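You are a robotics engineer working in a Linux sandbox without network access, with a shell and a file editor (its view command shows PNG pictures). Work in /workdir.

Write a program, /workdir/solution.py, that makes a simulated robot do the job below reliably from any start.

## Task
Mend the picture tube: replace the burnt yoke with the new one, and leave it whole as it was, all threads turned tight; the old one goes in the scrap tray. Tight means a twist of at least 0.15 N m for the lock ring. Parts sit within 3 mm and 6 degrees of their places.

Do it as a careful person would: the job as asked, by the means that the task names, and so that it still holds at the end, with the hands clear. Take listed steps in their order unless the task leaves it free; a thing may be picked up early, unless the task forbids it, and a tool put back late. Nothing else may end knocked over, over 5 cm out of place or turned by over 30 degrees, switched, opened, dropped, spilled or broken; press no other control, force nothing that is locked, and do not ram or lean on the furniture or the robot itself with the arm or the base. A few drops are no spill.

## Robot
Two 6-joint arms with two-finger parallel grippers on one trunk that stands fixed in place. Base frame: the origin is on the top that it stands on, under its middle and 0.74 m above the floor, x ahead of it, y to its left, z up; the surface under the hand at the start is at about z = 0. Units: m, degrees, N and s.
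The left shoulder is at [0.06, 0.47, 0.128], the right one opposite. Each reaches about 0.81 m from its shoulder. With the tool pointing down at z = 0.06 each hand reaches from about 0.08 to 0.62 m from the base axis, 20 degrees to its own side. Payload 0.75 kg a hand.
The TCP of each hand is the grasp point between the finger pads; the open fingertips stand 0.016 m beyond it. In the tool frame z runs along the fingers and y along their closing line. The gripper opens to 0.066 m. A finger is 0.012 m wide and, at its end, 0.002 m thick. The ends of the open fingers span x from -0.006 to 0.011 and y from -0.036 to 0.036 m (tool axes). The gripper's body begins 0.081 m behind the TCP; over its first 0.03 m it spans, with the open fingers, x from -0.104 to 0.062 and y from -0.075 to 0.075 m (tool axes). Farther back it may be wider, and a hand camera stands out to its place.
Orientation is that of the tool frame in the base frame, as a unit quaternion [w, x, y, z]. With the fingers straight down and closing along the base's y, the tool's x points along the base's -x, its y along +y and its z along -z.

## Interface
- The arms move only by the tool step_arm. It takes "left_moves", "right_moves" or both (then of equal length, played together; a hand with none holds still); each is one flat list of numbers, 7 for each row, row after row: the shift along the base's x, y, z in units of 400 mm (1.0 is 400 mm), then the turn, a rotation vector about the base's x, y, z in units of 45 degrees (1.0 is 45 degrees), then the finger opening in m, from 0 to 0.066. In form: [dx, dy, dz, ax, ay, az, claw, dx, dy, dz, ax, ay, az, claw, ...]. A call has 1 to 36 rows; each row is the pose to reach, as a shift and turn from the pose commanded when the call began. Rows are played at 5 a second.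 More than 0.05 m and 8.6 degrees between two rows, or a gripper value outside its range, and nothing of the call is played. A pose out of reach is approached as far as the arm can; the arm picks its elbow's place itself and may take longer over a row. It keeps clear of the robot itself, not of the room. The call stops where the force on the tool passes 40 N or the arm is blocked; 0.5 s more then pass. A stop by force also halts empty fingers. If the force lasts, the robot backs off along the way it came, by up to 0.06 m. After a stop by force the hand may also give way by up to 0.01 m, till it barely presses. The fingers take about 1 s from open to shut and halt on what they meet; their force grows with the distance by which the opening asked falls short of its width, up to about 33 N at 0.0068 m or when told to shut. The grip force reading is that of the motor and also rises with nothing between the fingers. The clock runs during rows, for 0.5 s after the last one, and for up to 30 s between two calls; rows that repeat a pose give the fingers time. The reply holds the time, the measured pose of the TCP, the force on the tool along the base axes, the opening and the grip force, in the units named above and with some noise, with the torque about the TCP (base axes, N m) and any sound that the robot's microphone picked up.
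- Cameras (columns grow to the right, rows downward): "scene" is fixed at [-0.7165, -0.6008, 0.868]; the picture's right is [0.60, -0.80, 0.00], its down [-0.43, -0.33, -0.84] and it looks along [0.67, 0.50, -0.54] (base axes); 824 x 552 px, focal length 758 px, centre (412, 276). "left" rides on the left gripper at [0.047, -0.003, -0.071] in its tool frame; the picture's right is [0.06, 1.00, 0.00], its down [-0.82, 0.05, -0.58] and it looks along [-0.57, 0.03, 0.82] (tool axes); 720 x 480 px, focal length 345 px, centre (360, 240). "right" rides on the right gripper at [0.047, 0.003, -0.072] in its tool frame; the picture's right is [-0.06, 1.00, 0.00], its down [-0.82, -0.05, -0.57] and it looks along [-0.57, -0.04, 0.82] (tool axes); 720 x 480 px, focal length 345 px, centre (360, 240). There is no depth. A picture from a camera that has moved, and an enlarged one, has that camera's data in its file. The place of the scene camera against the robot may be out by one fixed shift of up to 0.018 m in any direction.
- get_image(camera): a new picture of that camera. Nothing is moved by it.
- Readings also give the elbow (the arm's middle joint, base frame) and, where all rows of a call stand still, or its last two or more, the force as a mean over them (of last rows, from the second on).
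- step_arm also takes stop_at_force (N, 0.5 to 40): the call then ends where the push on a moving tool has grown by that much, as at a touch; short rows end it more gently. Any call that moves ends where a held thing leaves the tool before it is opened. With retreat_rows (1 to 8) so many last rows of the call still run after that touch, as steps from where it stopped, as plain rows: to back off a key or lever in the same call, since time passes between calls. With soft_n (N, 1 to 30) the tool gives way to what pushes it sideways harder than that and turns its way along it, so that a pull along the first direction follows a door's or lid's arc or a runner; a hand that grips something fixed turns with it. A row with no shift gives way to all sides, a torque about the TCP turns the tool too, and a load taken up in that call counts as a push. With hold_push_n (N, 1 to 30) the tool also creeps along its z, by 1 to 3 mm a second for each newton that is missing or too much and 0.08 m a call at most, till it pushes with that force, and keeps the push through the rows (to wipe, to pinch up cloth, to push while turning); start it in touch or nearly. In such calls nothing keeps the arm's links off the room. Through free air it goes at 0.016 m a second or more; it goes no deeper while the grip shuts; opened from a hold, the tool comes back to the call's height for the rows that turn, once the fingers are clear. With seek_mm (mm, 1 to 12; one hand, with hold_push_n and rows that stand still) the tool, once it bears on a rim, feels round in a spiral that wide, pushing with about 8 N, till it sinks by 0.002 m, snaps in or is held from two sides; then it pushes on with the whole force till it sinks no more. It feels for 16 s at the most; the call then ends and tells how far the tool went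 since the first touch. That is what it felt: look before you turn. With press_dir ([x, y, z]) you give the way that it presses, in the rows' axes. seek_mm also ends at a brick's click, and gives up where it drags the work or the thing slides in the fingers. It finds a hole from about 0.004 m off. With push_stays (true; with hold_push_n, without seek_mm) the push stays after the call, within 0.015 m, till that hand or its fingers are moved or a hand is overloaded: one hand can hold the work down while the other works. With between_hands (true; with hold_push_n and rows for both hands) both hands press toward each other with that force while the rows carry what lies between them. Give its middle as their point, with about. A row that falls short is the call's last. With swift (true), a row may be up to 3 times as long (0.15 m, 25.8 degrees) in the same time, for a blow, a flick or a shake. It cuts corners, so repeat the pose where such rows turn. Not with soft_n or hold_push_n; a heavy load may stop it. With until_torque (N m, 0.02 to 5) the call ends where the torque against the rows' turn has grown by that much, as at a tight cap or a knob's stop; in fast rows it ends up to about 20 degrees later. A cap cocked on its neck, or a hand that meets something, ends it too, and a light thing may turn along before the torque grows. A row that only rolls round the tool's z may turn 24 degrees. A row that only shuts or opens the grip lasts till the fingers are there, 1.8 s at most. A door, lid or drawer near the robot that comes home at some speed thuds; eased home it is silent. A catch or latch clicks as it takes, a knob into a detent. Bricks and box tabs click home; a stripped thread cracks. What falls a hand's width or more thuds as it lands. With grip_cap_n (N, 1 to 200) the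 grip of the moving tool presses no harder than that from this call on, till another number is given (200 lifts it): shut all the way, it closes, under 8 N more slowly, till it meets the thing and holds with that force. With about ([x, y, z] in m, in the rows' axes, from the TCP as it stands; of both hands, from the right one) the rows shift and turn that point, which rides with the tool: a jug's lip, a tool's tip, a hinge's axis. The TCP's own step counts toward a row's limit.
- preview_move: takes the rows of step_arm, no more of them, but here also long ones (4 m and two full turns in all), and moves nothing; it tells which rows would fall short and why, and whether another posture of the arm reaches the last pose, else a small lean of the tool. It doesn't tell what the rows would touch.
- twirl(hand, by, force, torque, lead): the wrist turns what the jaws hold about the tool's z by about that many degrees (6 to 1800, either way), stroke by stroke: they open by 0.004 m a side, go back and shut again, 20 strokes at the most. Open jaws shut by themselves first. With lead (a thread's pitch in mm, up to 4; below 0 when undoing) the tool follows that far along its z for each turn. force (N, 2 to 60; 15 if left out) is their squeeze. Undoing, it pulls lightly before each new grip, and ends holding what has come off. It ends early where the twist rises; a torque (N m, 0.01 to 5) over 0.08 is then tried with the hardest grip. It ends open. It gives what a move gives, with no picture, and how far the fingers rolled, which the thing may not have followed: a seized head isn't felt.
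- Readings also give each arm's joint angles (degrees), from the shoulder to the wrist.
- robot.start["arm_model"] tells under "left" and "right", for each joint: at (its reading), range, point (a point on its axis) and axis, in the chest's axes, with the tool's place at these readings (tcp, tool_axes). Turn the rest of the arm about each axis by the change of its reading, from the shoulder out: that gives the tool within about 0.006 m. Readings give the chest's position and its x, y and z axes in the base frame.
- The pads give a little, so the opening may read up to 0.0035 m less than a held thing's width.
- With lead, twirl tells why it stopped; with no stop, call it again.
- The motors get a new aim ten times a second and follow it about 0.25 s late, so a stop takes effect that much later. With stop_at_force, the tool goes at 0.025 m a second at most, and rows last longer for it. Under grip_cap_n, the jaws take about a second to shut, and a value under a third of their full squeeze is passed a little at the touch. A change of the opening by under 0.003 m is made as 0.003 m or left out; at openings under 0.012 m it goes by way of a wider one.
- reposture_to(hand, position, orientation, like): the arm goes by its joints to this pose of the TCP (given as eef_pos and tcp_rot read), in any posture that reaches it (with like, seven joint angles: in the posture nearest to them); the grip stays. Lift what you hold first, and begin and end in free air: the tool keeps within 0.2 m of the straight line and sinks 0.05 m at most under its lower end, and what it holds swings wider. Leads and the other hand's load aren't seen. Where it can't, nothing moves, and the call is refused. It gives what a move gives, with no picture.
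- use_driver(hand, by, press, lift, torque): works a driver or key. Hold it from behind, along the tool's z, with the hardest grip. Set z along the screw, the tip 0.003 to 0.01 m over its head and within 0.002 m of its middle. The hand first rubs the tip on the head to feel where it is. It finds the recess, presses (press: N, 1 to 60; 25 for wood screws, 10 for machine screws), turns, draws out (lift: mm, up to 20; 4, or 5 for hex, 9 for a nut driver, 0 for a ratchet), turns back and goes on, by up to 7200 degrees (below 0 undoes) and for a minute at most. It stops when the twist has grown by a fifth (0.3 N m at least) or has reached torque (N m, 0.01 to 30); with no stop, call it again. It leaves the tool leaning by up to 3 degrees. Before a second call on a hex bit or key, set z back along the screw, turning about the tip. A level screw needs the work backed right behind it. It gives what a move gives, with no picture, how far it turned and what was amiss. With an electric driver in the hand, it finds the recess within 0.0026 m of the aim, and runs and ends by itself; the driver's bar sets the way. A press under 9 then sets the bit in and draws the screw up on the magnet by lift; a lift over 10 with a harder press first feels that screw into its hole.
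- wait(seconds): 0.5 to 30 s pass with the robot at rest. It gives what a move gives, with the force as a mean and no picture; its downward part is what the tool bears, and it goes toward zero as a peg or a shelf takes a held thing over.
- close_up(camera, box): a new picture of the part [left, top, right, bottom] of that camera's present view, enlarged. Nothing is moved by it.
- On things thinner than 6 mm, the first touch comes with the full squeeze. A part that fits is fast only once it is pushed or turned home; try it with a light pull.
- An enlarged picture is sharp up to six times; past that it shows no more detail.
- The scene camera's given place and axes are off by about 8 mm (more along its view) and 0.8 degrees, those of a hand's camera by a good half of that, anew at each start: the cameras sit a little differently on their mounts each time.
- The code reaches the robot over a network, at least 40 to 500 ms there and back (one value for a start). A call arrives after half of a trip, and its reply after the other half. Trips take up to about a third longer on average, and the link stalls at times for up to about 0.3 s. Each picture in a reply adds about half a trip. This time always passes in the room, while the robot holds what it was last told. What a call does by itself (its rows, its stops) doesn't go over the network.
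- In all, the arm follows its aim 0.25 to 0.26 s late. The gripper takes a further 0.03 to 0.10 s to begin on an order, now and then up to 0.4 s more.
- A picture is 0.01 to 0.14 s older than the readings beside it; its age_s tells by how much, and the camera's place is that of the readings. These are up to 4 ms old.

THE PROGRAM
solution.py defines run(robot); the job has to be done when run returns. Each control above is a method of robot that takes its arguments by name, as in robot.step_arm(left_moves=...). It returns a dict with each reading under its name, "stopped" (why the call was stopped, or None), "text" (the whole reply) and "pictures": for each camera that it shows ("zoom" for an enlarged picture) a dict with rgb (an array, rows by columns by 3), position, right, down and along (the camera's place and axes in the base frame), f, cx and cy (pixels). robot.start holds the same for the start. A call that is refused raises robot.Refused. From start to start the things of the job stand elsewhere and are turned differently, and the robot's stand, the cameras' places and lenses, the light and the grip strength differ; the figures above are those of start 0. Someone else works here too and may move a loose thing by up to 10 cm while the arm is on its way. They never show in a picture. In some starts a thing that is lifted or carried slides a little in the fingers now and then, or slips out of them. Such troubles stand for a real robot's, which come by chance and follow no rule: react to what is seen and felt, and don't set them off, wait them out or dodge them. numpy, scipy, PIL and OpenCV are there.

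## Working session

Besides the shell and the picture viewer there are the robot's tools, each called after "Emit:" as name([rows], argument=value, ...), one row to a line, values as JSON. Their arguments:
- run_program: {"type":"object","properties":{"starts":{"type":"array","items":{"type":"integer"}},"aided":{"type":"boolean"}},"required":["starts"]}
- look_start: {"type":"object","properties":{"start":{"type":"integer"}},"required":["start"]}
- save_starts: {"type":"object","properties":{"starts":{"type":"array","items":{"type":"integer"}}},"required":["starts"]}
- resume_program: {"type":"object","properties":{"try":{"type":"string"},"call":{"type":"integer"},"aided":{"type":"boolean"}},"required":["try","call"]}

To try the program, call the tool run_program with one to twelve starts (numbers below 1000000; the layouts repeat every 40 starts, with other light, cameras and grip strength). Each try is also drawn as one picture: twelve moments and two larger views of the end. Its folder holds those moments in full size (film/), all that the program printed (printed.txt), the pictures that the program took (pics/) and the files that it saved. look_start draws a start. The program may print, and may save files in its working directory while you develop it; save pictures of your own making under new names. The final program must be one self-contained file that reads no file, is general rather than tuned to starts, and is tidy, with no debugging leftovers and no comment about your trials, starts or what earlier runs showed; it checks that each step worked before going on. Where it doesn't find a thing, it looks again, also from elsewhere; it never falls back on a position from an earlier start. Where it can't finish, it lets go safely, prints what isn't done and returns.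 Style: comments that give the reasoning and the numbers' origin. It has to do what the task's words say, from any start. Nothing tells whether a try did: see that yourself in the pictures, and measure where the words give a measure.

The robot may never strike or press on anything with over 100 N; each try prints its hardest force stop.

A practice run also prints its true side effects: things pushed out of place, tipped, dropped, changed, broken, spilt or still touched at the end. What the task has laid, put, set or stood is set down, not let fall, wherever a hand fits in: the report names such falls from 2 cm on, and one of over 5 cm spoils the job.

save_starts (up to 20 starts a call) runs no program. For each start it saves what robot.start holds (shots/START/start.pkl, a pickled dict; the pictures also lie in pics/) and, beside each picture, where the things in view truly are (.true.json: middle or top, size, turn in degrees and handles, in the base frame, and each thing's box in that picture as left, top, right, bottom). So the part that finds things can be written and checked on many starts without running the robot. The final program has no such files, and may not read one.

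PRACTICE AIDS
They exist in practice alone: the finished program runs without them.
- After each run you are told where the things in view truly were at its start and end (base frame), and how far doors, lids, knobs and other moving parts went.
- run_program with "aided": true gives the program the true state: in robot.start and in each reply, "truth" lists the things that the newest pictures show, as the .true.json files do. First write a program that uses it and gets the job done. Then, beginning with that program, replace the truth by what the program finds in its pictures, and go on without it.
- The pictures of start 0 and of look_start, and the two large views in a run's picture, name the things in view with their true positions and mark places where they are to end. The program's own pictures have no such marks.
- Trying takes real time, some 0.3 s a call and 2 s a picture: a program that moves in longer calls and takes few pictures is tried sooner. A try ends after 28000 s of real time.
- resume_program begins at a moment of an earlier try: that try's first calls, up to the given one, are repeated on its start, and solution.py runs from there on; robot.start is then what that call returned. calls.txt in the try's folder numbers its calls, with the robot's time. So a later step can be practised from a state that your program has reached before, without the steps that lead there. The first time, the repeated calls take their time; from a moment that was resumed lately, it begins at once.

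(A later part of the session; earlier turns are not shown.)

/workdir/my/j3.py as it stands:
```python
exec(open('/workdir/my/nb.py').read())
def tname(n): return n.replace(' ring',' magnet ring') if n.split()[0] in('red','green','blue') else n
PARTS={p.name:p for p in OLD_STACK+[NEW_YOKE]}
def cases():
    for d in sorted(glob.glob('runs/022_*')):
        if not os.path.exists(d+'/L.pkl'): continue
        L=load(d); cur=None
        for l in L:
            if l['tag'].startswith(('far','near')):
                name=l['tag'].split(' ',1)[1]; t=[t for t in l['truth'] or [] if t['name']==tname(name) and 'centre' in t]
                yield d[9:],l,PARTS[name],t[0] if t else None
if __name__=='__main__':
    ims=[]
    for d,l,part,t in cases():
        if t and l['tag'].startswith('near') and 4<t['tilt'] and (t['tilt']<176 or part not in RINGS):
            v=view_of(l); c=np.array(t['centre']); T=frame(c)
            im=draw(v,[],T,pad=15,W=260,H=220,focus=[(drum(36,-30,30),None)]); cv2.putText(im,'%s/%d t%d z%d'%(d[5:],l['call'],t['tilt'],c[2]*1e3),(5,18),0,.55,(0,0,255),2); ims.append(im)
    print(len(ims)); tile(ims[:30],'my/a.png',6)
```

```bash
cd /workdir; sed -n 1,400p src/p6_job.py
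```

```text
# ---------------------------------------------------------------- the job

ABOVE_NECK = NECK_TOP + 8  # mm: a part's foot at this height is clear of the pins
THREAD_START = 157         # mm: the lock ring's foot rests here before it is screwed down
STROKE = 300               # degrees: most of the wrist's roll, and whole flats of the lock ring
TIGHT = 0.3                # N m as read: twice what is asked, as up to 0.05 of it is the wrist's own friction
CARRY = 55                 # mm: a carried part's foot clears the tallest loose part
MOST_STEPS = 55            # the job takes 13; a slip adds 2, and standing a tumbled part up again 2 to 6
LEANS = (-55, -42, -25, -12, 0, 12, 25, 35, 45, 58)

# The tool's pose in the part's frame, the least and most opening (mm) to be expected, and whether the part
# can be fitted from this grip. The pads give, so the opening reads up to 3.5 mm less than the width.
Grip = namedtuple('Grip', 'pose least most plain')


def plain_grip(part, height, width, heading):
    """From straight above. The pads' middle is 3 mm off the wrist's axis, about which the lock ring turns."""
    ahead = 0 if part is LOCK_RING else 3
    return Grip(upright(yaw=heading) @ hand(np.array([ahead, 0, height + TIPS]) * MM, 0), width - 5, width + 3, True)


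def leaning_grips(part, pose):
    """For a part that has tumbled or lies in a cramped place. The fingers close level, and the hand leans about that line."""
    height, width, headings, aside = part.waists[-1 if tilt_of(pose) > 140 else 0]
    lines = np.array([pose[:3, :3] @ toward(heading + 90) for heading in headings])
    slopes = np.abs(lines[:, 2])
    for x, y, _ in lines[slopes < slopes.min() + 0.1]:
        waist = upright(apply(pose, [0, 0, height * MM]), np.degrees(np.arctan2(-x, y)))
        for lean in LEANS:
            T = waist @ frame([-np.sign(lean) * aside * MM, 0, 0]) @ leaning(lean) @ frame(np.array([-3, 0, 7 - TIPS]) * MM)  # 7 mm up the pads
            T = raised(T, max(0, 2.5 - (apply(T, FINGER_TIP[:3] * np.array(MM))[:, 2].min() - lowest(part, pose)) / MM))
            if clears_table(raised(T, -lowest(part, pose) / MM)):
                # A tab or the terminal block may come between the fingers as well.
                yield Grip(inv(pose) @ T, width - 6, width + 14, False)


def stances(part, held):
    """The ways in which a part that is held so can be put down at the origin."""
    if lean_of(inv(held)) < 15:
        return [np.eye(4)]
    poses = [resting(part, leaning(lean) @ held) for lean in LEANS]
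    return [pose for pose in poses if clears_table(pose @ inv(held))]


def is_upright(pose):
    return tilt_of(pose) < 0.1


class Job:
    def __init__(self, robot):
        self.arms = [Arm(robot, side) for side in ('right', 'left')]
        self.table = Table()
        self.worker = self.arm = self.arms[0]  # the arm that works on the tube, and the one that is out now
        self.stack = list(OLD_STACK)           # what is on the tube, from the bottom up
        self.unsure = set()                    # those of them that have not been seen to sit right
        self.poses = {}                        # where the things on the table were last seen
        self.part = None                       # the part being handled
        self.attempt, self.failures = None, []  # the tool's pose for taking it or putting it down, and those that went wrong
        self.lost = self.scrapped = False
        self.wrong_way_up = False              # the lock ring on the neck has been felt to be upside down

    # -------- getting about

    def known_solids(self, arm, without):
        """The robot's own body, the tube (its stand's plate comes last), and the things on the table."""
        things = TRUNK + [points + each.shoulder * [1, 1, 0] for each in self.arms for points in ARM_BASE]
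        things += [apply(pose, points) for part, pose in self.poses.items() if part is not without
                   for points in (TRAY_SHELL if part is TRAY else solids(part.model, np.eye(4)))]
        return things if arm.tube is None else things + solids(tube_model(self.stack), arm.tube)[::-1]

    def surroundings(self, arm, without=None):
        return Surroundings(self.table, self.known_solids(arm, without))

    def masked(self, arm, view, part):
        """A view without the known things that could be taken for this part. It may lie on the stand's plate or in the tray."""
        things = self.known_solids(arm, without=TRAY if part is BURNT_YOKE else part)[:-1]
        return view.behind(points for points in things if points[:, 2].max() < TALLEST)

    def go(self, arm, T):
        """The empty hand travels high. A part is carried low, so that it does not fall far if it slips.

        But it is never lowered over the tube's stand: the funnel would fling it across the table.
        """
        around, points = self.surroundings(arm), hand_points(arm.opening)
        high = not arm.load and norm(gap(T, arm.pose)[:2]) > 0.03
        if arm.load:
            points = np.vstack([points, apply(arm.held, drum(arm.load.radius, 0, arm.load.height, sides=12))])

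        def floor(P):
            if not arm.load:
                return around.floor(P, points)
            over_stand = np.all(np.abs(apply(inv(arm.tube), P[:3, 3])[:2]) < [0.11, 0.095])
            return max(around.floor(P, points), (ABOVE_NECK * MM + arm.held[2, 3]) * over_stand)

        arm.travel(T, floor, TRAVEL_Z if high else 0)

    def rest(self, arm):
        self.go(arm, hand(arm.around(0.24, 0, TRAVEL_Z), 0))

    def use(self, arm):
        """Only one arm is out at a time, so that they never meet."""
        if arm is not self.arm:
            self.rest(self.arm)
            self.arm = arm
        return arm

    def reaches_neck(self, arm):
        """Can this arm lift a yoke clear of the neck?"""
        return arm.ceiling(arm.polar(arm.tube[:3, 3])[0] + 0.02) > (ABOVE_NECK + 4 + NEW_YOKE.grips[0][0] + TIPS) * MM

    def overreach(self, arm, place):
        """By how much a place on the table is too far for the hand to point straight down there."""
        return max(0, arm.polar(place)[0] - FARTHEST)

    # -------- looking round

    def look_round(self, arm, direction):
        """Six views from above, which together show the table all round this side of the arm."""
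        for roll in np.arange(-150, 151, 60) * (1 if arm.roll < 0 else -1):
            self.go(arm, hand(arm.around(0.27, direction, TRAVEL_Z), direction - roll))
            yield arm.look()

    def inward(self, arm):
        """The direction from an arm's shoulder to the work in front of the robot."""
        return -50 * np.sign(arm.shoulder[1])

    def get_bearings(self, arm):
        """Find the tube and calibrate the arm on it. Returns the views taken for that."""
        views, matches = [], []
        self.use(arm)
        for direction in self.inward(arm) * np.array([1, 1.5, 0]):
            views += self.look_round(arm, direction)
            arm.find_fingers(views[-6:])
            matches = [match for match in (search_tube(arm.place(view)) for view in views) if match]
            log('tube in', [round(m.share, 2) for m in matches])  #DEV
            if matches:
                break
        else:
            raise Trouble('the picture tube is not to be seen')
        miss = arm.calibrate(matches)
        # Near views from several sides tell the joints' offsets apart. They stay above the tube's own ground,
        # or as near to it as the arm gets.
        direction = arm.polar(arm.tube[:3, 3])[1]
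        for roll, z in ((-80, 0.26), (0, 0.25), (80, 0.26), (0, 0.33)):
            place = arm.tube[:3, 3] - 0.04 * toward(direction - roll)
            while arm.ceiling(arm.polar(place)[0]) < z:
                place -= 0.01 * toward(direction)
            dx, dy, _ = arm.tube[:3, 3] - place
            self.go(arm, hand(place + [0, 0, z], np.degrees(np.arctan2(dy, dx))))
            views.append(arm.look())
            match = Match(views[-1], TUBE.model, arm.tube, 5, 1.5, narrowing(views[-1], raised(arm.tube, 100), 8))
            match = match if match.share > 0.7 else search_tube(views[-1])
            log('near', match and round(match.share, 2))  #DEV
            if match:
                matches.append(match)
                miss = arm.calibrate(matches)
        if len(matches) < 3 or miss > 1:
            raise Trouble(f'the {arm.side} camera gives no clear view of the tube')
        arm.agree_on(self.arms[0].tube)
        self.rest(arm)
        return [arm.place(view) for view in views]

    def survey(self):
        for arm in self.arms:
            self.rest(arm)
        views = [view for arm in self.arms for view in self.get_bearings(arm)]
        for _ in range(2):  # the second round spreads from what the first has found
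            for view in views:
                self.table.add(view, self.arms[0].tube)
        for part in (NEW_YOKE, TRAY):
            match = next((match for view in views for match in self.search_table(view, part) if match.share > 0.75), None)
            self.poses[part] = level(match.pose) if match else self.find(part, self.arms)
            note('survey', part, self.poses[part])  #DEV
        # From now on the new yoke is known by its pose, and its place is bare once it has been taken.
        self.table.votes[self.table.near(self.poses[NEW_YOKE][:3, 3], NEW_YOKE.radius + 20)] = 1
        self.worker = min(self.arms, key=lambda arm: (not self.reaches_neck(arm), arm.polar(self.poses[NEW_YOKE][:3, 3])[0]))

    def search_table(self, view, part, around=None, radius=0.45):
        """Matches of a part on the table. The leaflet's drawings of it have no bare table round them."""
        matches = search(view, part, view.pose[:3, 3] if around is None else around, radius)
        room = self.table.room()
        return [match for match in matches
                if np.mean(self.table.at(room, apply(match.pose, disc(part.radius + 30, 0))) > 0) > 0.15]

    def find(self, part, arms):
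        """Look for a thing all over the table, and return its pose."""
        studied = []
        for share in (1, 0, 1.6):
            for arm in arms:
                pose = self.pick_out(arm, part, self.look_round(self.use(arm), share * self.inward(arm)), studied)
                if pose is not None:
                    return pose
        raise Trouble(f'the {part.name} is not to be found')

    def pick_out(self, arm, part, views, studied):
        """A thing's pose, if these views show it standing on the table, or else a patch of its colour turns out to be it."""
        around, patches = self.surroundings(arm), []
        for view in views:
            view = self.masked(arm, view, part)
            match = best_of(self.search_table(view, part))
            if match and match.share > 0.75 and self.table.at(around.known[0], match.pose[:3, 3]) == 0:
                # From afar, a part that leans on something looks upright too.
                pose = None if part is TRAY else self.study(part, match.pose[:3, 3])
                return level(match.pose) if pose is None else pose
            if part is not TRAY:
                patches += likely_places(view, part.patch, 0.004, view.pose[:3, 3], 0.45)

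        def promise(patch):
            # Where the table was covered from the start, it is more likely something else, or a drawing.
            score, place = patch
            near = place + disc(20, 0, 12)
            return score - 0.6 * np.mean((self.table.at(self.table.votes, near) < 0) & (self.table.at(around.known[0], near) == 0))

        most = len(studied) + 3
        for score, place in sorted(patches, key=promise, reverse=True):
            if promise((score, place)) > 0.25 and len(studied) < most and all(norm(place - other) > 0.04 for other in studied):
                studied.append(place)
                log('    patch %.2f %.2f' % (score, promise((score, place))), (place * 1e3).round())  #DEV
                pose = self.study(part, place)
                if pose is not None:
                    return pose
        return None

    def study(self, part, place):
        """Look at a place closely from two sides. Returns the pose of the part if it is there, however it lies."""
        arm = self.use(min(self.arms, key=lambda arm: (self.overreach(arm, place), arm is not self.arm)))
        around, options, views = self.surroundings(arm), [], []
        for heading in range(0, 360, 30):
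            for back in (0.02, 0.08, 0.14, 0.2):
                T = hand(place - back * toward(heading) + [0, 0, 0.085], heading)
                T = at_height(T, max(T[2, 3], around.floor(T, OPEN_HAND)))
                eye = (T @ arm.mount)[:3, 3]
                if arm.reaches(T) and arm.polar(T[:3, 3])[0] > 0.19:
                    options.append((norm(eye - place) + 0.3 * around.hides(eye, place) + self.failures_near(T), heading, T))
        if len(options) < 2:
            return None
        first = min(options, key=lambda option: option[0])
        second = min(options, key=lambda option: option[0] - 0.003 * min(abs(wrap(option[1] - first[1])), 90))
        for _, _, self.attempt in (first, second):
            self.go(arm, self.attempt)
            views.append(self.masked(arm, arm.look(), part) if place[2] < 0.1 else arm.look())
        self.attempt = None
        pose = search_lying(views, part, place)
        # A ring's outline tells its tilt only roughly.
        match = (pose is not None and tilt_of(pose) < (20 if part in REVERSIBLE else 7)
                 and match_standing(views[1], part, level(pose), 4))
        return level(match.pose) if match and match.share > 0.75 else pose

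    def see_tube(self, arm, view, unsure=None, beyond_mm=0):
        """Correct where this arm has the tube, by a view from where it is about to work, if it is out by so much."""
        neck = np.array([0, 0, 0.17])
        for mm in (3, 10):
            match = Match(view, tube_model(self.stack, unsure), arm.tube, mm, (0.3, 0.3, 1), narrowing(view, raised(arm.tube, 150), mm),
                          pivot=apply(arm.tube, neck))
            log('    tube %.2f' % match.share, match.hits, mmdeg(gap(match.pose @ frame(neck), arm.tube @ frame(neck))))  #DEV
            if match.share > 0.6:
                if norm(apply(match.pose, neck) - apply(arm.tube, neck)) > beyond_mm * MM:
                    arm.tube = upright(apply(match.pose, neck) - neck, yaw_of(match.pose))
                return

    def see_top(self, arm, view, part):
        """The pose of a part on the neck, on top of what is under it, or None if it is not there."""
        self.see_tube(arm, view, part)
        heights = (part.seat, THREAD_START) if part is LOCK_RING else (part.seat,)
        if part is not BOARD:
            view = view.behind(solids(neck_above(part.seat + part.height + 2), arm.tube))
        matches = (match_standing(view, part, raised(arm.tube, z), 2) for z in heights)
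        match = best_of(match for match in matches
                        if match and shows_turn(match, part) and norm(gap(match.pose, arm.tube)[:2]) < 2.5 * MM)
        log('    top', part.name, match and ('%.2f' % match.share, match.hits, mmdeg(gap(match.pose, raised(arm.tube, part.seat)))))  #DEV
        return match and upright([*arm.tube[:2, 3], match.pose[2, 3]], yaw_of(match.pose))

    def see_loose(self, view, part):
        """The pose of a thing on the table: where it was last, or up to 10 cm away if someone has moved it."""
        if not is_upright(self.poses[part]):
            match = match_lying(view, part, self.poses[part], 12, 3)
            log('    lying', part.name, '%.2f' % match.share, match.hits, mmdeg(gap(match.pose, self.poses[part])))  #DEV
            if match.share < 0.5:
                return None
            self.poses[part] = match.pose
            return match.pose
        match = match_standing(view, part, self.poses[part])
        match = match or best_of(self.search_table(view, part, self.poses[part][:3, 3], 0.13))
        log('    loose', part.name, match and ('%.2f' % match.share, match.hits, mmdeg(gap(match.pose, self.poses[part]))))  #DEV
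        if match:
            # Of the turns that look alike, keep the one nearest to the last.
            last = yaw_of(self.poses[part])
            turned = wrap(yaw_of(match.pose) - last, part.symmetry) * shows_turn(match, part)
            self.poses[part] = upright(match.pose[:3, 3], last + turned)
        return match and self.poses[part]

    def see_load(self, arm):
        """Look how the part sits in the fingers. Returns the view, with the part as something in the way."""
        view, part = arm.look(), arm.load
        pivot = apply(arm.pose, [0, 0, TIPS * MM])
        T = arm.pose @ arm.held
        model = part.model if lean_of(inv(arm.held)) < 15 else facing(view, part, T)
        # The second fit allows for a slide of a few millimetres. It has to be clearly the better one.
        match, slid = (Match(view, model, T, mm, deg, narrowing(view, T, mm), pivot) for mm, deg in ((2, 1), (5, 5)))
        if slid.share > 0.7 and slid.hits.sum() > 1.15 * match.hits.sum():
            match = slid
        log('    load', part.name, '%.2f' % match.share, match.hits, match.tried, mmdeg(gap(match.pose, T)), 'SLID' * (match is slid))  #DEV
        if match.share > 0.5:
            arm.held = inv(arm.pose) @ match.pose
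        return view.behind(solids(part.model, arm.pose @ arm.held))

    # -------- room for the hand

    def failures_near(self, T):
        return sum(norm(gap(T, failed) / [0.03, 0.03, 0.03, 25, 25, 25]) < 1 for failed in self.failures)

    def drawback(self, arm, around, T):
        """What speaks against working with the tool at T, to which it comes along the fingers or from above."""
        poses = T, drawn_back(T, CARRY), raised(T, CARRY)
        if not all(arm.reaches(P) for P in poses):
            return np.inf
        # A leaning hand is placed less exactly. On the neck there is room all round.
        crowding = max(around.crowding(arm_points(arm, P)) for P in poses[:2]) if around else 0
        return crowding * (1 + lean_of(T) / 15) + self.failures_near(T)

    def best_grip(self, arm, part, pose):
        """The grip with the most room and the least roll, from which the part can be fitted, or else be stood up."""
        around = None if part in self.stack else self.surroundings(arm, without=part)

        def cost(grip):
            T = pose @ grip.pose
            if grip.plain:
                stuck = part not in (BURNT_YOKE, LOCK_RING) and abs(arm.roll_for(arm.tube @ grip.pose)) > 150
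            else:
                stuck = 0.75 + min(map(tilt_of, stances(part, inv(grip.pose)))) / 120
            return self.drawback(arm, around, T) + 2 * stuck + abs(arm.roll_for(T)) / 1800

        options = [(cost(grip) + 0.7 * rank, grip) for rank, (height, width, headings) in enumerate(part.grips)
                   for grip in (plain_grip(part, height, width, heading) for heading in headings) if is_upright(pose)]
        if around and all(cost > 1.5 for cost, _ in options):
            options += [(cost(grip), grip) for grip in leaning_grips(part, pose)]
        least, grip = min(options, key=lambda option: option[0])
        log('    grip', part.name, 'cost %.2f' % least, 'w', grip.least, 'heading %.0f' % heading_of(pose @ grip.pose), *([] if grip.plain else ['LEAN %.0f' % np.degrees(np.arcsin(-(pose @ grip.pose)[2, 0])), 'tilt %.0f' % tilt_of(pose)]))  #DEV
        if least == np.inf:
            raise Trouble(f'the {part.name} is out of reach')
        return grip

    def best_turn(self, arm, around, place):
        """The pose in which to put the held part down at a place, as upright as may be, and what speaks against it."""
        ways = stances(arm.load, arm.held)
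        least_tilt = min(map(tilt_of, ways))

        def cost(pose):
            T = pose @ inv(arm.held)
            # With the wrist 45 degrees off its middle, the grip from the opposite side is within its range too.
            # A hand leans best at a right angle to the arm.
            roll = abs(abs(arm.roll_for(T)) - 45 - lean_of(T))
            return self.drawback(arm, around, T) + (tilt_of(pose) - least_tilt) / 20 + roll / 1800

        pose = min((upright(place, yaw) @ way for way in ways for yaw in ANY_HEADING), key=cost)
        return cost(pose), pose

    def free_spot(self, arm, users):
        """A pose for the held part on bare table, which all the given arms reach."""
        cells, around = self.table.cells, self.surroundings(arm)
        fits = around.room > (arm.load.radius + 8) * MM
        for part, pose in self.poses.items():
            if part is not TRAY:
                fits &= ~self.table.near(pose[:3, 3], part.radius + 55)  # room for the open fingers
        # Room counts up to what the hand's body needs; beyond that, nearness to the tube.
        score = np.minimum(around.room, 0.07 + 0.001 * lean_of(inv(arm.held))) - 0.15 * norm(cells - arm.tube[:3, 3], axis=-1)
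        # A part that slips over the funnel is flung on the way it was going, so there should be table beyond the place.
        outward = cells - arm.tube[:3, 3]
        outward /= norm(outward, axis=-1, keepdims=True) + MM
        score -= 0.015 * sum(self.table.at(self.table.votes, cells + metres * outward) <= 0 for metres in (0.08, 0.14, 0.2))
        for user in users:
            # Not behind the shoulder: the arm would have to pass the trunk. Rather not close to it either.
            ahead, radius = cells[..., 0] - user.shoulder[0], norm(cells[..., :2] - user.shoulder[:2], axis=-1)
            fits &= (radius > 0.19) & (radius < (FARTHEST - 0.005 if len(users) > 1 else 0.45)) & (ahead > -0.08 * radius)
            score -= 0.4 * np.maximum(0.26 - radius, 0)
        score[~fits] = -np.inf
        options = [(np.inf, None)]
        while len(options) < 10 and score.max() > -np.inf and options[-1][0] > 0.2:
            place = cells[np.unravel_index(score.argmax(), score.shape)]
            options.append(self.best_turn(arm, around, place))
            score[self.table.near(place, 25)] = -np.inf
        log('    spot', [(tuple((p[:2, 3] * 1e3).round()), round(c, 2)) for c, p in options[1:]])  #DEV
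        cost, pose = min(options, key=lambda option: option[0])
        if cost > 3:
            raise Trouble(f'there is no free place for the {arm.load.name}')
        return pose

    # -------- taking

    def height_of_load(self, arm):
        """Of the held part's foot above the tube's, in mm."""
        return ((arm.pose @ arm.held)[2, 3] - arm.tube[2, 3]) / MM

    def inspect(self, arm, part, heading):
        """Look down on the tube from just above it. Returns the pose of this part on the neck, or None."""
        for turned in (0, 60):
            roll = wrap(arm.polar(arm.tube[:3, 3])[1] - heading)
            T = hand(apply(arm.tube, [0, 0, (ABOVE_NECK + 12 + TIPS) * MM]), heading + turned * np.sign(roll))
```

```bash
cd /workdir; sed -n 401,801p src/p6_job.py
```

```text
            if arm.reaches(T):
                self.go(arm, T)
                pose = self.see_top(arm, arm.look(), part)
                if pose is not None:
                    return pose
        return None

    def close_on(self, arm, part, pose, grip):
        """Shut the fingers on a part in this pose, and feel that it is as wide as it should be."""
        arm.grip(0)
        if arm.opening / MM > grip.least + 6:
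            arm.pause()  # the gripper is sometimes late
        if not grip.least < arm.opening / MM < grip.most:
            log('    width', arm.opening, grip.least)  #DEV
            raise Mishap(f'the fingers missed the {part.name}')
        arm.load, arm.held, arm.width = part, inv(arm.pose) @ pose, arm.opening
        arm.held[1, 3] = 0  # the fingers centre it between them
        self.attempt = None
        note('gripped', part, pose, arm)  #DEV

    def take_from_tube(self, arm, part):
        pose = raised(arm.tube, part.seat)
        pose = self.inspect(arm, part, heading_of(pose @ self.best_grip(arm, part, pose).pose))
        if pose is None:
            raise Mishap(f'the {part.name} is not to be seen on the neck')
        self.unsure.add(part)
        if part is LOCK_RING:
            self.unscrew(arm, pose)
        else:
            grip = self.best_grip(arm, part, pose)
            self.attempt = T = pose @ grip.pose
            self.go(arm, at_height(T, arm.pose[2, 3]))
            arm.line(T)
            arm.settle(T)
            self.close_on(arm, part, pose, grip)
        if part is BOARD and not self.follows(arm, 38):
            raise Mishap('the neck board does not come off')
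        if arm.feel(raised(arm.pose, ABOVE_NECK + 4 - self.height_of_load(arm)), 12) > 4:
            raise Mishap(f'the {part.name} sticks on the neck')
        self.stack.remove(part)
        if part is LOCK_RING and self.wrong_way_up:
            arm.held, self.wrong_way_up = turned_over(part, arm.held), False

    def take_from_table(self, arm, part):
        """Pick up a loose part. Returns the grip."""
        def stays(within_mm):
            before = self.poses[part]
            if self.see_loose(arm.look(), part) is None:
                raise Mishap(f'the {part.name} is not where it was')
            moved = gap(self.poses[part], before)
            return norm(moved[:3]) < within_mm * MM and norm(moved[3:]) < 15

        def tool(back_mm=0):
            return drawn_back(self.poses[part] @ grip.pose, back_mm)

        for _ in range(4):
            grip = self.best_grip(arm, part, self.poses[part])
            self.attempt = tool()
            self.go(arm, tool(CARRY))
            # Look from above, and again with the fingers round the part: it may be moved at any time.
            if stays(15):
                arm.settle(tool(CARRY - 5), 3)
                arm.line(tool())
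                if stays(4):
                    arm.settle(tool())
                    self.close_on(arm, part, self.poses[part], grip)
                    del self.poses[part]
                    arm.line(raised(arm.pose, CARRY))
                    return grip
                arm.line(drawn_back(arm.pose, 30))
        raise Mishap(f'the {part.name} does not stay put')

    def follows(self, arm, most_n):
        """Aim above the held part, higher each time (some 4 N a millimetre), until it comes along or the pull is so hard."""
        start = arm.pose
        for mm in range(3, 22, 3):
            arm.line(raised(start, mm), 3, learn=False)
            log('    pull', mm, mmdeg(gap(arm.pose, start)), 'F', arm.force, 'w %.1f' % (arm.opening * 1e3))  #DEV
            if arm.pose[2, 3] - start[2, 3] > 2.5 * MM:
                return True
            if -arm.force[2] > most_n:
                break
        return False

    # -------- the lock ring

    def grip_lock_ring(self, arm, pose, roll):
        """Take the lock ring, which has this pose on the neck, by the flats for which the wrist's roll is nearest to this."""
        # One height of grip serves over the 4 mm that the ring travels.
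        middle = upright(apply(arm.tube, [0, 0, (LOCK_RING.seat + THREAD_START) / 2 * MM]), yaw_of(pose))
        height, width, headings = LOCK_RING.grips[0]
        grip = min((plain_grip(LOCK_RING, height, width, heading) for heading in headings),
                   key=lambda grip: abs(arm.roll_for(middle @ grip.pose) - roll))
        T = middle @ grip.pose
        arm.grip(0.05)
        arm.spin(arm.roll - arm.roll_for(T))
        arm.line(T)
        arm.settle(T)
        self.close_on(arm, LOCK_RING, middle, grip)

    def unscrew(self, arm, pose):
        """Turn the lock ring back stroke by stroke, until it follows a light pull. Its thread has three turns."""
        for _ in range(8):
            self.grip_lock_ring(arm, pose, STROKE / 2)
            arm.line(raised(arm.pose, 1.5), learn=False)  # lean upward, so that the arm goes with the thread
            arm.spin(STROKE)
            log('    stroke', mmdeg(gap(arm.pose @ arm.held, arm.tube)), 'F', arm.force, 'M', arm.torque)  #DEV
            if self.follows(arm, 7):
                return
            pose = level(arm.pose @ arm.held)
        raise Mishap('the lock ring does not come off')

    def tighten(self, arm, pose):
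        """Screw the lock ring down stroke by stroke until its twist rises, then pull it tight slowly."""
        for _ in range(9):
            self.grip_lock_ring(arm, pose, -STROKE / 2)
            arm.line(raised(arm.pose, -2.5), learn=False)  # press, so that the thread takes
            arm.spin(-STROKE, 12, until_torque=0.12)
            log('    stroke', mmdeg(gap(arm.pose @ arm.held, arm.tube)), 'F', arm.force, 'M', arm.torque)  #DEV
            if arm.stopped:
                self.grip_lock_ring(arm, level(arm.pose @ arm.held), 0)
                twists = [0]
                while len(twists) < 25 and np.mean(twists[-2:]) < TIGHT:
                    arm.spin(-2)
                    twists.append(arm.torque[2])
                log('    twists', np.array(twists))  #DEV
                note('tight', LOCK_RING, arm.pose @ arm.held, arm)  #DEV
                # A weak grip slips before TIGHT; it will do if the twist has stayed well over what is asked.
                if np.mean(twists[-2:]) >= TIGHT or np.median(twists[-7:]) > 0.22:
                    return self.let_go(arm)
            pose = level(arm.pose @ arm.held)
        # It has spun on the rings without taking the thread, and may have dragged them round.
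        self.unsure.update(RINGS)
        self.wrong_way_up = True
        raise Mishap('the lock ring does not come tight')

    # -------- putting

    def hover(self, arm, pose):
        """Carry the held part to above this pose, and look."""
        self.attempt = pose @ inv(arm.held)
        self.go(arm, raised(self.attempt, CARRY))
        return self.see_load(arm)

    def let_go(self, arm):
        arm.relax()
        arm.grip(WIDE_OPEN)

    def set_down(self, arm, pose):
        """Lower the held part to this pose until it bears on something, let go, and see that it is there."""
        part, T = arm.load, pose @ inv(arm.held)
        early = arm.feel(raised(T, 8), 12) > 4 or arm.feel(raised(T, -8), 3) > 18
        # If it has touched early at another place too, it is the part that has slid down in the fingers.
        arm.balked = early and not arm.balked
        if arm.balked:
            self.table.votes[self.table.near(pose[:3, 3], part.radius)] = -1
            raise Mishap(f'something is in the way of the {part.name}')
        self.poses[part] = level(arm.pose @ arm.held) if is_upright(pose) else arm.pose @ arm.held
        self.let_go(arm)
        self.attempt = None
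        arm.line(drawn_back(arm.pose, 30))
        # Out of a leaning hand it topples, and has to be looked at from above.
        self.lost = lean_of(T) > 15 or not is_upright(pose) or self.see_loose(arm.look(), part) is None
        note('set down', part, self.poses[part], arm)  #DEV

    def park(self, arm, users):
        pose = self.free_spot(arm, users)
        self.hover(arm, pose)
        self.set_down(arm, pose)

    def scrap(self, arm):
        for _ in range(3):
            tray = self.poses[TRAY]
            place = tray[:3, 3] * [1, 1, 0] + [0, 0, TRAY_FLOOR * MM]
            pose = self.best_turn(arm, self.surroundings(arm), place)[1]
            if self.see_loose(self.hover(arm, pose), TRAY) is None:
                self.park(arm, [arm])
                del self.poses[TRAY]
                self.poses[TRAY] = self.find(TRAY, self.arms)
                return
            if norm(gap(self.poses[TRAY], tray)[:2]) < 0.012:
                self.set_down(arm, pose)
                self.scrapped = self.in_tray(BURNT_YOKE)
                return
        raise Mishap('the scrap tray does not stay put')

    def in_tray(self, part):
        return part in self.poses and np.all(np.abs(apply(inv(self.poses[TRAY]) @ self.poses[part], part.middle)) < 0.04)

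    def put_away(self, arm):
        """Get the held part out of the hand: to the tray, or to where the arm that needs it next can reach it."""
        if arm.load is not BURNT_YOKE:
            self.park(arm, {arm, self.worker})
        elif not self.overreach(arm, self.poses[TRAY][:3, 3]):
            self.scrap(arm)
        else:
            self.park(arm, self.arms)

    def fit(self, arm):
        """Slide the held part down the neck, make it fast, and see that it sits right."""
        part = arm.load
        turns = sorted(range(0, 360, part.symmetry), key=lambda yaw: abs(wrap(yaw)))
        yaw = next((yaw for yaw in turns if abs(arm.roll_for(arm.tube @ upright(yaw=yaw) @ inv(arm.held))) < 155), 0)

        def tool(z):
            return arm.tube @ upright([0, 0, z * MM], yaw) @ inv(arm.held)

        self.see_load(arm)  # it shows best against the bare table
        self.go(arm, tool(ABOVE_NECK + 8))
        # The part hides the neck now, so this view is less exact than the last one with an empty hand.
        self.see_tube(arm, self.see_load(arm), beyond_mm=2.5)
        if lean_of(tool(0)) > 8:
            raise Mishap(f'the {part.name} has tilted in the fingers')
        arm.line(tool(ABOVE_NECK), 8)
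        arm.settle(tool(ABOVE_NECK - 3), 0.8)
        note('over neck', part, arm.pose @ arm.held, arm)  #DEV
        rest = THREAD_START if part is LOCK_RING else part.seat
        # Short steps until the bore has passed the glass's shoulder at 170 mm, and again near the seat.
        for z, step_mm in ((max(165, rest + 4), 4), (rest + 4, 10), (rest - 3, 3)):
            if self.height_of_load(arm) > z + 2 and arm.feel(tool(z), step_mm) > 2 and self.height_of_load(arm) > rest + 3:
                raise Mishap(f'the {part.name} does not go onto the neck')
        self.stack.append(part)
        self.unsure.add(part)
        if part is BOARD:
            self.push_home(arm)
        felt = self.height_of_load(arm)
        self.let_go(arm)
        note('fitted', part, raised(arm.tube, part.seat), arm)  #DEV
        pose = self.inspect(arm, part, heading_of(arm.pose))
        if part is LOCK_RING and pose is not None:
            # Upside down, after a fall, it looks the same, but sinks to its seat without taking the thread.
            log('    lock ring felt %.1f seen %.1f' % (felt, gap(pose, arm.tube)[2] / MM))  #DEV
            self.wrong_way_up = felt + gap(pose, arm.tube)[2] / MM < THREAD_START + LOCK_RING.seat
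            if self.wrong_way_up:
                raise Mishap('the lock ring is upside down')
            self.tighten(arm, pose)
            pose = self.check_rings(arm)
        if not self.sits_right(arm, part, pose):
            raise Mishap(f'the {part.name} does not sit right')
        self.unsure.remove(part)

    def push_home(self, arm):
        """Aim below the board, lower each time, until it snaps onto its pins."""
        start = arm.pose
        for mm in range(3, 20, 2):
            arm.line(raised(start, -mm), 3, learn=False)
            log('    push', mm, mmdeg(gap(arm.pose, start)), 'F', arm.force, 'w %.1f' % (arm.opening * 1e3))  #DEV
            if arm.heard_a_click():
                return
        raise Mishap('the neck board does not snap home')

    def sits_right(self, arm, part, pose):
        """Well within the 3 mm and 6 degrees that the task allows. The lock ring's turn is set by its thread."""
        if pose is None:
            return False
        off = gap(pose, raised(arm.tube, part.seat))
        return abs(off[2]) < 2 * MM and (part is LOCK_RING or abs(wrap(off[5], part.symmetry)) < 4)

    def check_rings(self, arm):
        """The lock ring's pose. It can drag the ring under it round as it comes tight, so look at that one too."""
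        heading = yaw_of(arm.tube) + 90
        pose = self.inspect(arm, LOCK_RING, min(heading, heading + 180, key=lambda h: abs(arm.roll_for(hand(arm.tube[:3, 3], h)))))
        ring = RINGS[-1]
        view = arm.look().behind(solids(LOCK_RING.model, raised(arm.tube, LOCK_RING.seat)) + solids(neck_above(165), arm.tube))
        match = match_standing(view, ring, raised(arm.tube, ring.seat), 2)
        log('    under', match and ('%.2f' % match.share, match.hits, mmdeg(gap(match.pose, raised(arm.tube, ring.seat)))))  #DEV
        if match and not self.sits_right(arm, ring, match.pose):
            self.unsure.add(ring)
        return pose

    # -------- the steps

    def parts_done(self):
        """How many parts, from the bottom up, are as they are to stay."""
        right = [have is want and have not in self.unsure for have, want in zip(self.stack, NEW_STACK)]
        return (right + [False]).index(False)

    def undone(self):
        left = [f'the {part.name} is not fitted' for part in NEW_STACK[self.parts_done():]]
        return left if self.scrapped else left + ['the burnt yoke is not in the scrap tray']

    def step(self):
        """Do the next thing that the state of the work asks for. After a mishap the same rules pick up the thread."""
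        done = self.parts_done()
        if self.lost:
            self.track_down(self.arm, self.part)
        elif self.arm.load:
            self.put_away(self.arm)
        elif len(self.stack) > done:
            self.part = self.stack[-1]
            # The burnt yoke goes straight to the tray if one arm reaches both.
            arm = next((arm for arm in self.arms if self.part is BURNT_YOKE and self.reaches_neck(arm)
                        and not self.overreach(arm, self.poses[TRAY][:3, 3])), self.worker)
            log('=== off', self.part.name, arm.side)  #DEV
            self.take_from_tube(self.use(arm), self.part)
            self.put_away(arm)
        else:
            self.part = NEW_STACK[done] if done < len(NEW_STACK) else BURNT_YOKE
            goal = self.poses[TRAY] if self.part is BURNT_YOKE else self.worker.tube
            arm = min(self.arms, key=lambda arm: (self.overreach(arm, self.poses[self.part][:3, 3]),
                                                  self.overreach(arm, goal[:3, 3]) > 0, arm is not self.worker))
            log('=== on', self.part.name, arm.side)  #DEV
            grip = self.take_from_table(self.use(arm), self.part)
            if grip.plain and arm is self.worker and self.part is not BURNT_YOKE:
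                self.fit(arm)
            else:
                self.put_away(arm)

    def get_clear(self):
        """After a mishap: leave a part that is on the neck there, keep hold of any other, and bring the hand up."""
        arm = self.arm
        arm.pause()
        on_neck = arm.load and norm(gap(arm.pose, arm.tube)[:2]) < 0.02 and self.height_of_load(arm) < ABOVE_NECK
        if arm.load and not arm.holds():
            # If the fingers have shut on something, it is the neck, or else the part in some other place.
            arm.load, arm.width = None if on_neck or arm.is_empty() else arm.load, arm.opening
        if arm.load in self.stack:
            arm.feel(raised(arm.pose, min(-1, arm.load.seat - self.height_of_load(arm))), 6)
            arm.load = None
        if arm.load is None:
            self.lost = self.part is not None
            self.let_go(arm)
        elif on_neck:
            arm.feel(raised(arm.pose, ABOVE_NECK + 4 - self.height_of_load(arm)), 12)
        arm.line(raised(arm.pose, 20))
        arm.line(arm.aloft(arm.pose))

    def track_down(self, arm, part):
        """Find out where a part has got to: on the neck, near the hand, or elsewhere on the table."""
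        log('=== track', part.name)  #DEV
        last, pose = self.poses.get(part, arm.pose @ arm.held), None
        near = apply(last, part.middle) * [1, 1, 0]
        if norm(near - arm.tube[:3, 3]) < 0.08 or part in self.stack:
            if part not in self.stack:
                self.stack.append(part)
            self.unsure.add(part)
            if self.inspect(arm, part, arm.polar(arm.tube[:3, 3])[1]) is None:
                self.stack.remove(part)
                pose = self.study(part, apply(arm.tube, [0, 0, 0.16]))  # it may hang askew on the pins
        self.poses.pop(part, None)
        if part not in self.stack:
            if pose is None and self.table.at(self.surroundings(arm).known[0], near) < 0.02:
                pose = self.study(part, near)
            if pose is None:
                radius, direction = self.use(arm).polar(near)
                self.go(arm, arm.aloft(hand(arm.around(np.clip(radius - 0.08, 0.2, 0.45), direction, 0), direction)))
                pose = self.pick_out(arm, part, chain([arm.look()], self.look_round(arm, np.clip(direction, -75, 75))), [])
            if pose is None:
                pose = self.find(part, sorted(self.arms, key=lambda other: other is not arm))
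            # Only for the lock ring does it matter which side is up. That is taken to be as it last was.
            up = last[:3, 2] if part is LOCK_RING else [0, 0, 1]
            self.poses[part] = turned_over(part, pose) if part in REVERSIBLE and pose[:3, 2] @ up < 0 else pose
        if part is BURNT_YOKE:
            # Having dropped into the tray, it is still to be set down there, unless it lies too awkwardly to be taken.
            self.scrapped = self.in_tray(part) and (self.scrapped or not is_upright(self.poses[part]))
        note('tracked', part, self.poses.get(part), arm)  #DEV
        self.lost = False

    def work(self):
        if not restore(self):  #DEV
            self.survey()  #DEV
        #FINAL self.survey()
        clear = True
        for _ in range(MOST_STEPS):
            checkpoint(self)  #DEV
            try:
                if not clear:
                    self.get_clear()
                    clear = True
                self.step()
            except Mishap as mishap:
                log('!!!', mishap)  #DEV
                note('mishap', self.part, None, self.arm)  #DEV
                print(f'Trying again: {mishap}.')
                if self.attempt is not None:
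                    self.failures.append(self.attempt)
                self.attempt, clear = None, False
            if clear and not self.lost and not self.undone():
                return
        raise Trouble('too much has gone wrong')

    def finish(self):
        """Leave nothing in the hand and the hands clear of the work."""
        if self.undone():
            self.get_clear()
            if self.arm.load:
                self.park(self.arm, [self.arm])
        self.rest(self.arm)


def run(robot):
    robot = Spy(robot)  #DEV
    job = JOB[0] = Job(robot)  #DEV
    #FINAL job = Job(robot)
    for stage in (job.work, job.finish):
        try:
            stage()
        except Exception as trouble:  # whatever went wrong, the hand is still to be emptied and drawn back
            log('GIVE UP', traceback.format_exc())  #DEV
            print(f'Giving up: {trouble}.')
    print('Not done: ' + '; '.join(job.undone()) + '.' if job.undone() else 'The picture tube is mended.')
```

```bash
cd /workdir; cat my/i2.py; echo ------; cat my/nb.py; echo -----; cat my/j4.py; echo ------; cat my/k3.py; nproc
```

```text
exec(open('/workdir/my/nb.py').read())
PARTS={p.name:p for p in OLD_STACK+[NEW_YOKE,TRAY]}
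def job_of(run,call=None):
    S=pickle.load(open(run+'/S.pkl','rb')); R=S[min(S) if call is None else max(c for c in S if c<=call)]
    job=Job.__new__(Job); job.arms=[arm_of(run,s,call) for s in('right','left')]; job.table=Table(); job.stack=[PARTS[n] for n in R['stack']]; job.unsure=set()
    job.worker=job.arms[R['worker']]; job.arm=job.arms[R['arm']]; job.poses={PARTS[n]:T for n,T in R['poses'].items()}
    job.table.votes=R['votes']*1.; job.failures=[]; job.attempt=None; job.wrong_way_up=job.lost=job.scrapped=False; job.part=None
    return job
PATHS=[]; JS=[]
LO=np.array([-175,-104,2,-175,-105,-175]); HI=np.array([175,70,178,175,126,175])
def follow(self,postures,learn=True):
    PATHS.append(np.array([self.pose_at(j)[:3,3] for j in postures])); self.joints=postures[-1]; JS.append(np.array(postures))
    P=np.array(postures)
    if (P<LO).any() or (P>HI).any(): print('LIMIT',self.side,P.min(0),P.max(0))
Arm.follow=follow; Arm.take_aim=lambda s:None
if __name__=='__main__':
  ims=[]
  for r in sys.argv[1:]:
    if not os.path.exists(r+'/S.pkl'): continue
    job=job_of(r); PATHS.clear(); t=time.time(); out=[]; carried=[]
    for part in OLD_STACK[::-1]:
        arm=next((a for a in job.arms if part is BURNT_YOKE and job.reaches_neck(a) and not job.overreach(a,job.poses[TRAY][:3,3])),job.worker)
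        pose=raised(arm.tube,part.seat); g=job.best_grip(arm,part,pose).pose; arm.opening=.066
        job.go(arm,raised(arm.tube,196)@g); arm.load,arm.held,arm.opening=part,inv(g),part.grips[0][1]*MM; job.stack.remove(part)
        if part is BURNT_YOKE and not job.overreach(arm,job.poses[TRAY][:3,3]): spot=job.best_turn(arm,job.surroundings(arm),job.poses[TRAY][:3,3]*[1,1,0]+[0,0,.004])[1]
        else: spot=job.free_spot(arm,job.arms if part is BURNT_YOKE else [arm])
        c=job.drawback(arm,job.surroundings(arm),spot@g)
        job.go(arm,raised(spot@g,CARRY)); P=PATHS[-1]; carried.append(P); foot=P[:,2]-g[2,3]
        out.append('%s c%.2f'%(part.name[:5],c)); job.poses[part]=spot; arm.load=None
    for part in NEW_STACK+[BURNT_YOKE]:
        arm=job.worker if part is not BURNT_YOKE else min(job.arms,key=lambda a:job.overreach(a,job.poses[TRAY][:3,3]))
        if part is BURNT_YOKE and job.in_tray(part): continue
        g=job.best_grip(arm,part,job.poses[part]); T=job.poses[part]@g.pose; out.append('%s %s %.2f'%(part.name[:3],g.plain*1,job.drawback(arm,job.surroundings(arm,part),T))); del job.poses[part]
        if part is BURNT_YOKE:
            arm.load,arm.held=part,inv(g.pose); out.append('tray %.2f'%job.best_turn(arm,job.surroundings(arm),job.poses[TRAY][:3,3]*[1,1,0]+[0,0,.004])[0])
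    print(r[5:],'%.1fs'%(time.time()-t),' | '.join(out))
    a=job.surroundings(job.worker); im=np.zeros((250,450,3),np.uint8); im[a.room>0]=(200,230,200); im[a.unknown>0]=(90,90,90); k=a.known[0]; im[k>0]=np.clip(np.c_[80+k[k>0]*900,k[k>0]*600,k[k>0]*0],0,255)
    im=cv2.resize(im,None,fx=3,fy=3,interpolation=cv2.INTER_NEAREST)
    for P in carried:
        for p in P: cv2.circle(im,tuple(((p[1::-1]-job.table.origin[::-1])/CELL*3).astype(int).tolist()),2,(0,0,255) if p[2]<.15 else (255,0,255),-1)
    ims.append(cv2.resize(im[::-1,::-1][130:700,200:1150],None,fx=.6,fy=.6,interpolation=cv2.INTER_AREA))
  tile(ims,'my/a.png',3)
------
import pickle,glob,os,sys,time
exec(open('/workdir/src/p1_geom.py').read()); exec(open('/workdir/src/p2_parts.py').read()); exec(open('/workdir/src/p3_vis.py').read()); exec(open('/workdir/src/p4_arm.py').read())
np.set_printoptions(precision=2,suppress=True,linewidth=220)
def load(run):
    L=pickle.load(open(run+'/L.pkl','rb')); F=[f for f in sorted(glob.glob(run+'/pics/*.png'),key=lambda f:int(os.path.basename(f).split('_')[0])) if f.endswith(('left.png','right.png')) and not os.path.basename(f).startswith('000')]
    assert len(F)>=len(L),(len(F),len(L))
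    for l,f in zip(L,F[len(F)-len(L):]):
        l['file']=f
    return L
def view_of(l):
    raw=cv2.imread(l['file'])[...,::-1]; v=View(dict(rgb=raw,f=l['f'],cx=360,cy=240),l['pose'],l['cover']); v.raw=raw; return v
def oldview(l):
    v=View(l['pic'],pose_of_camera(l['pic'])@l.get('shift',np.eye(4))); v.raw=l['pic']['rgb']
    if 'T' in l: v.cover=[apply(l['T'],f) for f in both_fingers(FINGER,l['w'])]
    return v
def truth(l,name):
    t=[t for t in l['truth'] or [] if t['name']==name]
    return upright([*t[0]['centre'][:2],t[0]['foot_top_z'][0]],t[0]['yaw']) if t else None
def draw(v,model,T,pad=12,W=600,H=450,focus=None):
    p=v.project(np.vstack([x[0] for x in placed(focus or model,T)])); lo=np.clip(p.min(0)-pad,0,v.size-2).astype(int); hi=np.clip(p.max(0)+pad,lo+2,v.size).astype(int)
    s=min(W/(hi[0]-lo[0]),H/(hi[1]-lo[1]),6)
    im=cv2.resize(np.ascontiguousarray(v.raw[lo[1]:hi[1],lo[0]:hi[0]]),None,fx=s,fy=s,interpolation=cv2.INTER_CUBIC)
    for k,P,N in outline(v,model,T):
        at=v.project(apply(T,P)); off,c=find_edges(v,at,N,model[k][1],2.5*(v.f/345)**.7)
        for (x,y),g in zip((at-lo+.5)*s-.5,(np.abs(off)<1.5*(v.f/345)**.7)&(c>.3)): cv2.circle(im,(int(x*8),int(y*8)),9,(0,255,255) if g else (255,0,255),-1,cv2.LINE_AA,3)
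    c=np.zeros((H,W,3),np.uint8); im=im[:H,:W]; c[:im.shape[0],:im.shape[1]]=im; return c
def tile(ims,out,cols=3):
    ims=list(ims)
    while len(ims)%cols: ims.append(np.zeros_like(ims[0]))
    cv2.imwrite(out,np.vstack([np.hstack(ims[i:i+cols]) for i in range(0,len(ims),cols)])[...,::-1])
def bundle(items,D,free,iters=2,reach=3):
    """items: dict(view,model,T,sd=(mm,deg))"""
    for it in range(iters):
        obs=[]
        for I in items:
            v=I['view']; m=I['model'](D); O=[]; T=I['T']
            for k,(pts,tone) in enumerate(m): pass
            for k,P,N in outline(v,m,T):
                at=v.project(apply(T,P)); off,c=find_edges(v,at,N,m[k][1],reach*(v.f/345)**.7); g=c>.33
                if not g.any(): continue
                # express P as a blend of the two hull points it lies between
                V=m[k][0]; h=cv2.convexHull(v.project(apply(T,V)).astype(np.float32),returnPoints=False)[:,0]; b=np.roll(h,-1); d=V[b]-V[h]
                t=np.clip(np.einsum('ijk,jk->ij',P[:,None]-V[h],d)/(np.sum(d*d,1)+1e-18),0,1); e=np.argmin(norm(V[h]+t[...,None]*d-P[:,None],axis=2),1)
                O.append((k,h[e][g],b[e][g],t[np.arange(len(e)),e][g],(at+N*off[:,None])[g],N[g]))
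            obs.append(O)
        x0=np.array([D[k] for k in free],float); nf=len(free)
        def pose(I,y): T=I['T']; return frame(T[:3,3]+y[:3]*MM,turn(y[3:])@T[:3,:3])
        def res(z):
            d={**D,**dict(zip(free,z))}; R=[]
            for I,O,y in zip(items,obs,z[nf:].reshape(-1,6)):
                m=I['model'](d); T=pose(I,y)
                R+=[np.sum((I['view'].project(apply(T,m[k][0][a]+(m[k][0][b]-m[k][0][a])*t[:,None]))-E)*N,1)/(I['view'].f/345)**.5 for k,a,b,t,E,N in O]
                R.append(mm(gap(T,I.setdefault('T0',I['T'])))/np.r_[np.broadcast_to(I['sd'][0],3),np.broadcast_to(I['sd'][1],3)])
            return np.concatenate(R+[(z[:nf]-x0)/3])
        f=least_squares(res,np.r_[x0,np.zeros(6*len(items))],loss='cauchy',f_scale=0.8,max_nfev=12)
        D={**D,**dict(zip(free,f.x))}; se=np.sqrt(np.diag(inv(f.jac.T@f.jac)))*.5
        for I,y in zip(items,f.x[nf:].reshape(-1,6)): I['T']=pose(I,y)
    print('med %.2f'%np.median(np.abs(f.fun)),', '.join('%s=%.2f(%.2f)'%(k,D[k],s) for k,s in zip(free,se)))
    return D
def mm(g): return np.r_[g[:3]*1e3,g[3:]]
def up(m,z): return [(p+[0,0,z*MM],t) for p,t in m]

VERBOSE=False
def log(*a): pass
def note(*a): pass
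def mmdeg(g): return np.r_[g[:3]*1e3,g[3:]].round(1)
exec(open('/workdir/src/p5_table.py').read()); exec(open('/workdir/src/p6_job.py').read())
def at(L,call): return [l for l in L if l['call']==call][0]
def arm_of(run,side,call=None,raw=False):
    S=pickle.load(open(run+'/S.pkl','rb')); k=min(S) if call is None else max(c for c in S if c<=call)
    a=Arm.__new__(Arm); a.__dict__.update(S[k]['arms'][side=='left']); a.load=None; a.aim_known=True; a.balked=False; a.lengths=norm(np.diff([*a.points[[1,2,4]],a.tool[:3,3]],axis=0),axis=1)
    if raw: a.offsets,a.shift,a.wobble=np.zeros(6),np.zeros(3),np.eye(4)
    return a
def view_for(a,l):
    v=view_of(l); v.joints,v.opening=l['joints'],l['opening']; return a.place(v)
-----
exec(open('/workdir/my/j3.py').read().split("if __name__")[0])
def log(*a): print(*a,end=' ')
C=list(cases()); ims=[]
for (d,l,part,t),(d2,l2,p2,t2) in zip(C,C[1:]):
    if t and l['tag'].startswith('near') and l2['tag']==l['tag'] and 4<t['tilt'] and (t['tilt']<176 or part not in RINGS):
        vs=[view_of(l),view_of(l2)]; c=np.array(t['centre']); t0=time.time()
        print(d,l['call'],'true',t['tilt'],c*1e3,end='')
        P=search_lying(vs,part,np.r_[c[:2],.004 if c[2]<.1 else .16])
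        m=match_standing(vs[0],part,frame(np.r_[c[:2],0])); print('%.1fs'%(time.time()-t0),'standing',m and round(m.share,2))
        if P is not None:
            for v in vs: ims.append(draw(v,facing(v,part,P),P,pad=20,W=260,H=220))
tile(ims[:30],'my/a.png',6)
------
exec(open('/workdir/my/i2.py').read().split("if __name__")[0])
exec(open('/workdir/my/j3.py').read().split("if __name__")[0].split('\n',1)[1].replace('PARTS={p.name:p for p in OLD_STACK+[NEW_YOKE]}',''))
for d,l,part,t in cases():
    if not l['tag'].startswith('far') or not t or t['centre'][2]<-.01: continue
    job=job_of('runs/022_'+d,l['call']); arm=job.arms[l['side']=='left']
    if part in job.stack: job.stack.remove(part)
    job.poses.pop(part,None)
    c=np.array(t['centre']); got=[]
    job.study=lambda part,place: got.append(place)
    t0=time.time(); P=job.pick_out(arm,part,[view_of(l)],[])
    print(d,l['call'],part.name,'tilt',t['tilt'],'z %.0f'%(c[2]*1e3),'->', 'standing err %.0f'%(1e3*norm(P[:2,3]-c[:2])) if P is not None else ['%.0f'%(1e3*norm(p[:2]-c[:2])) for p in got],'%.1fs'%(time.time()-t0))
2
```

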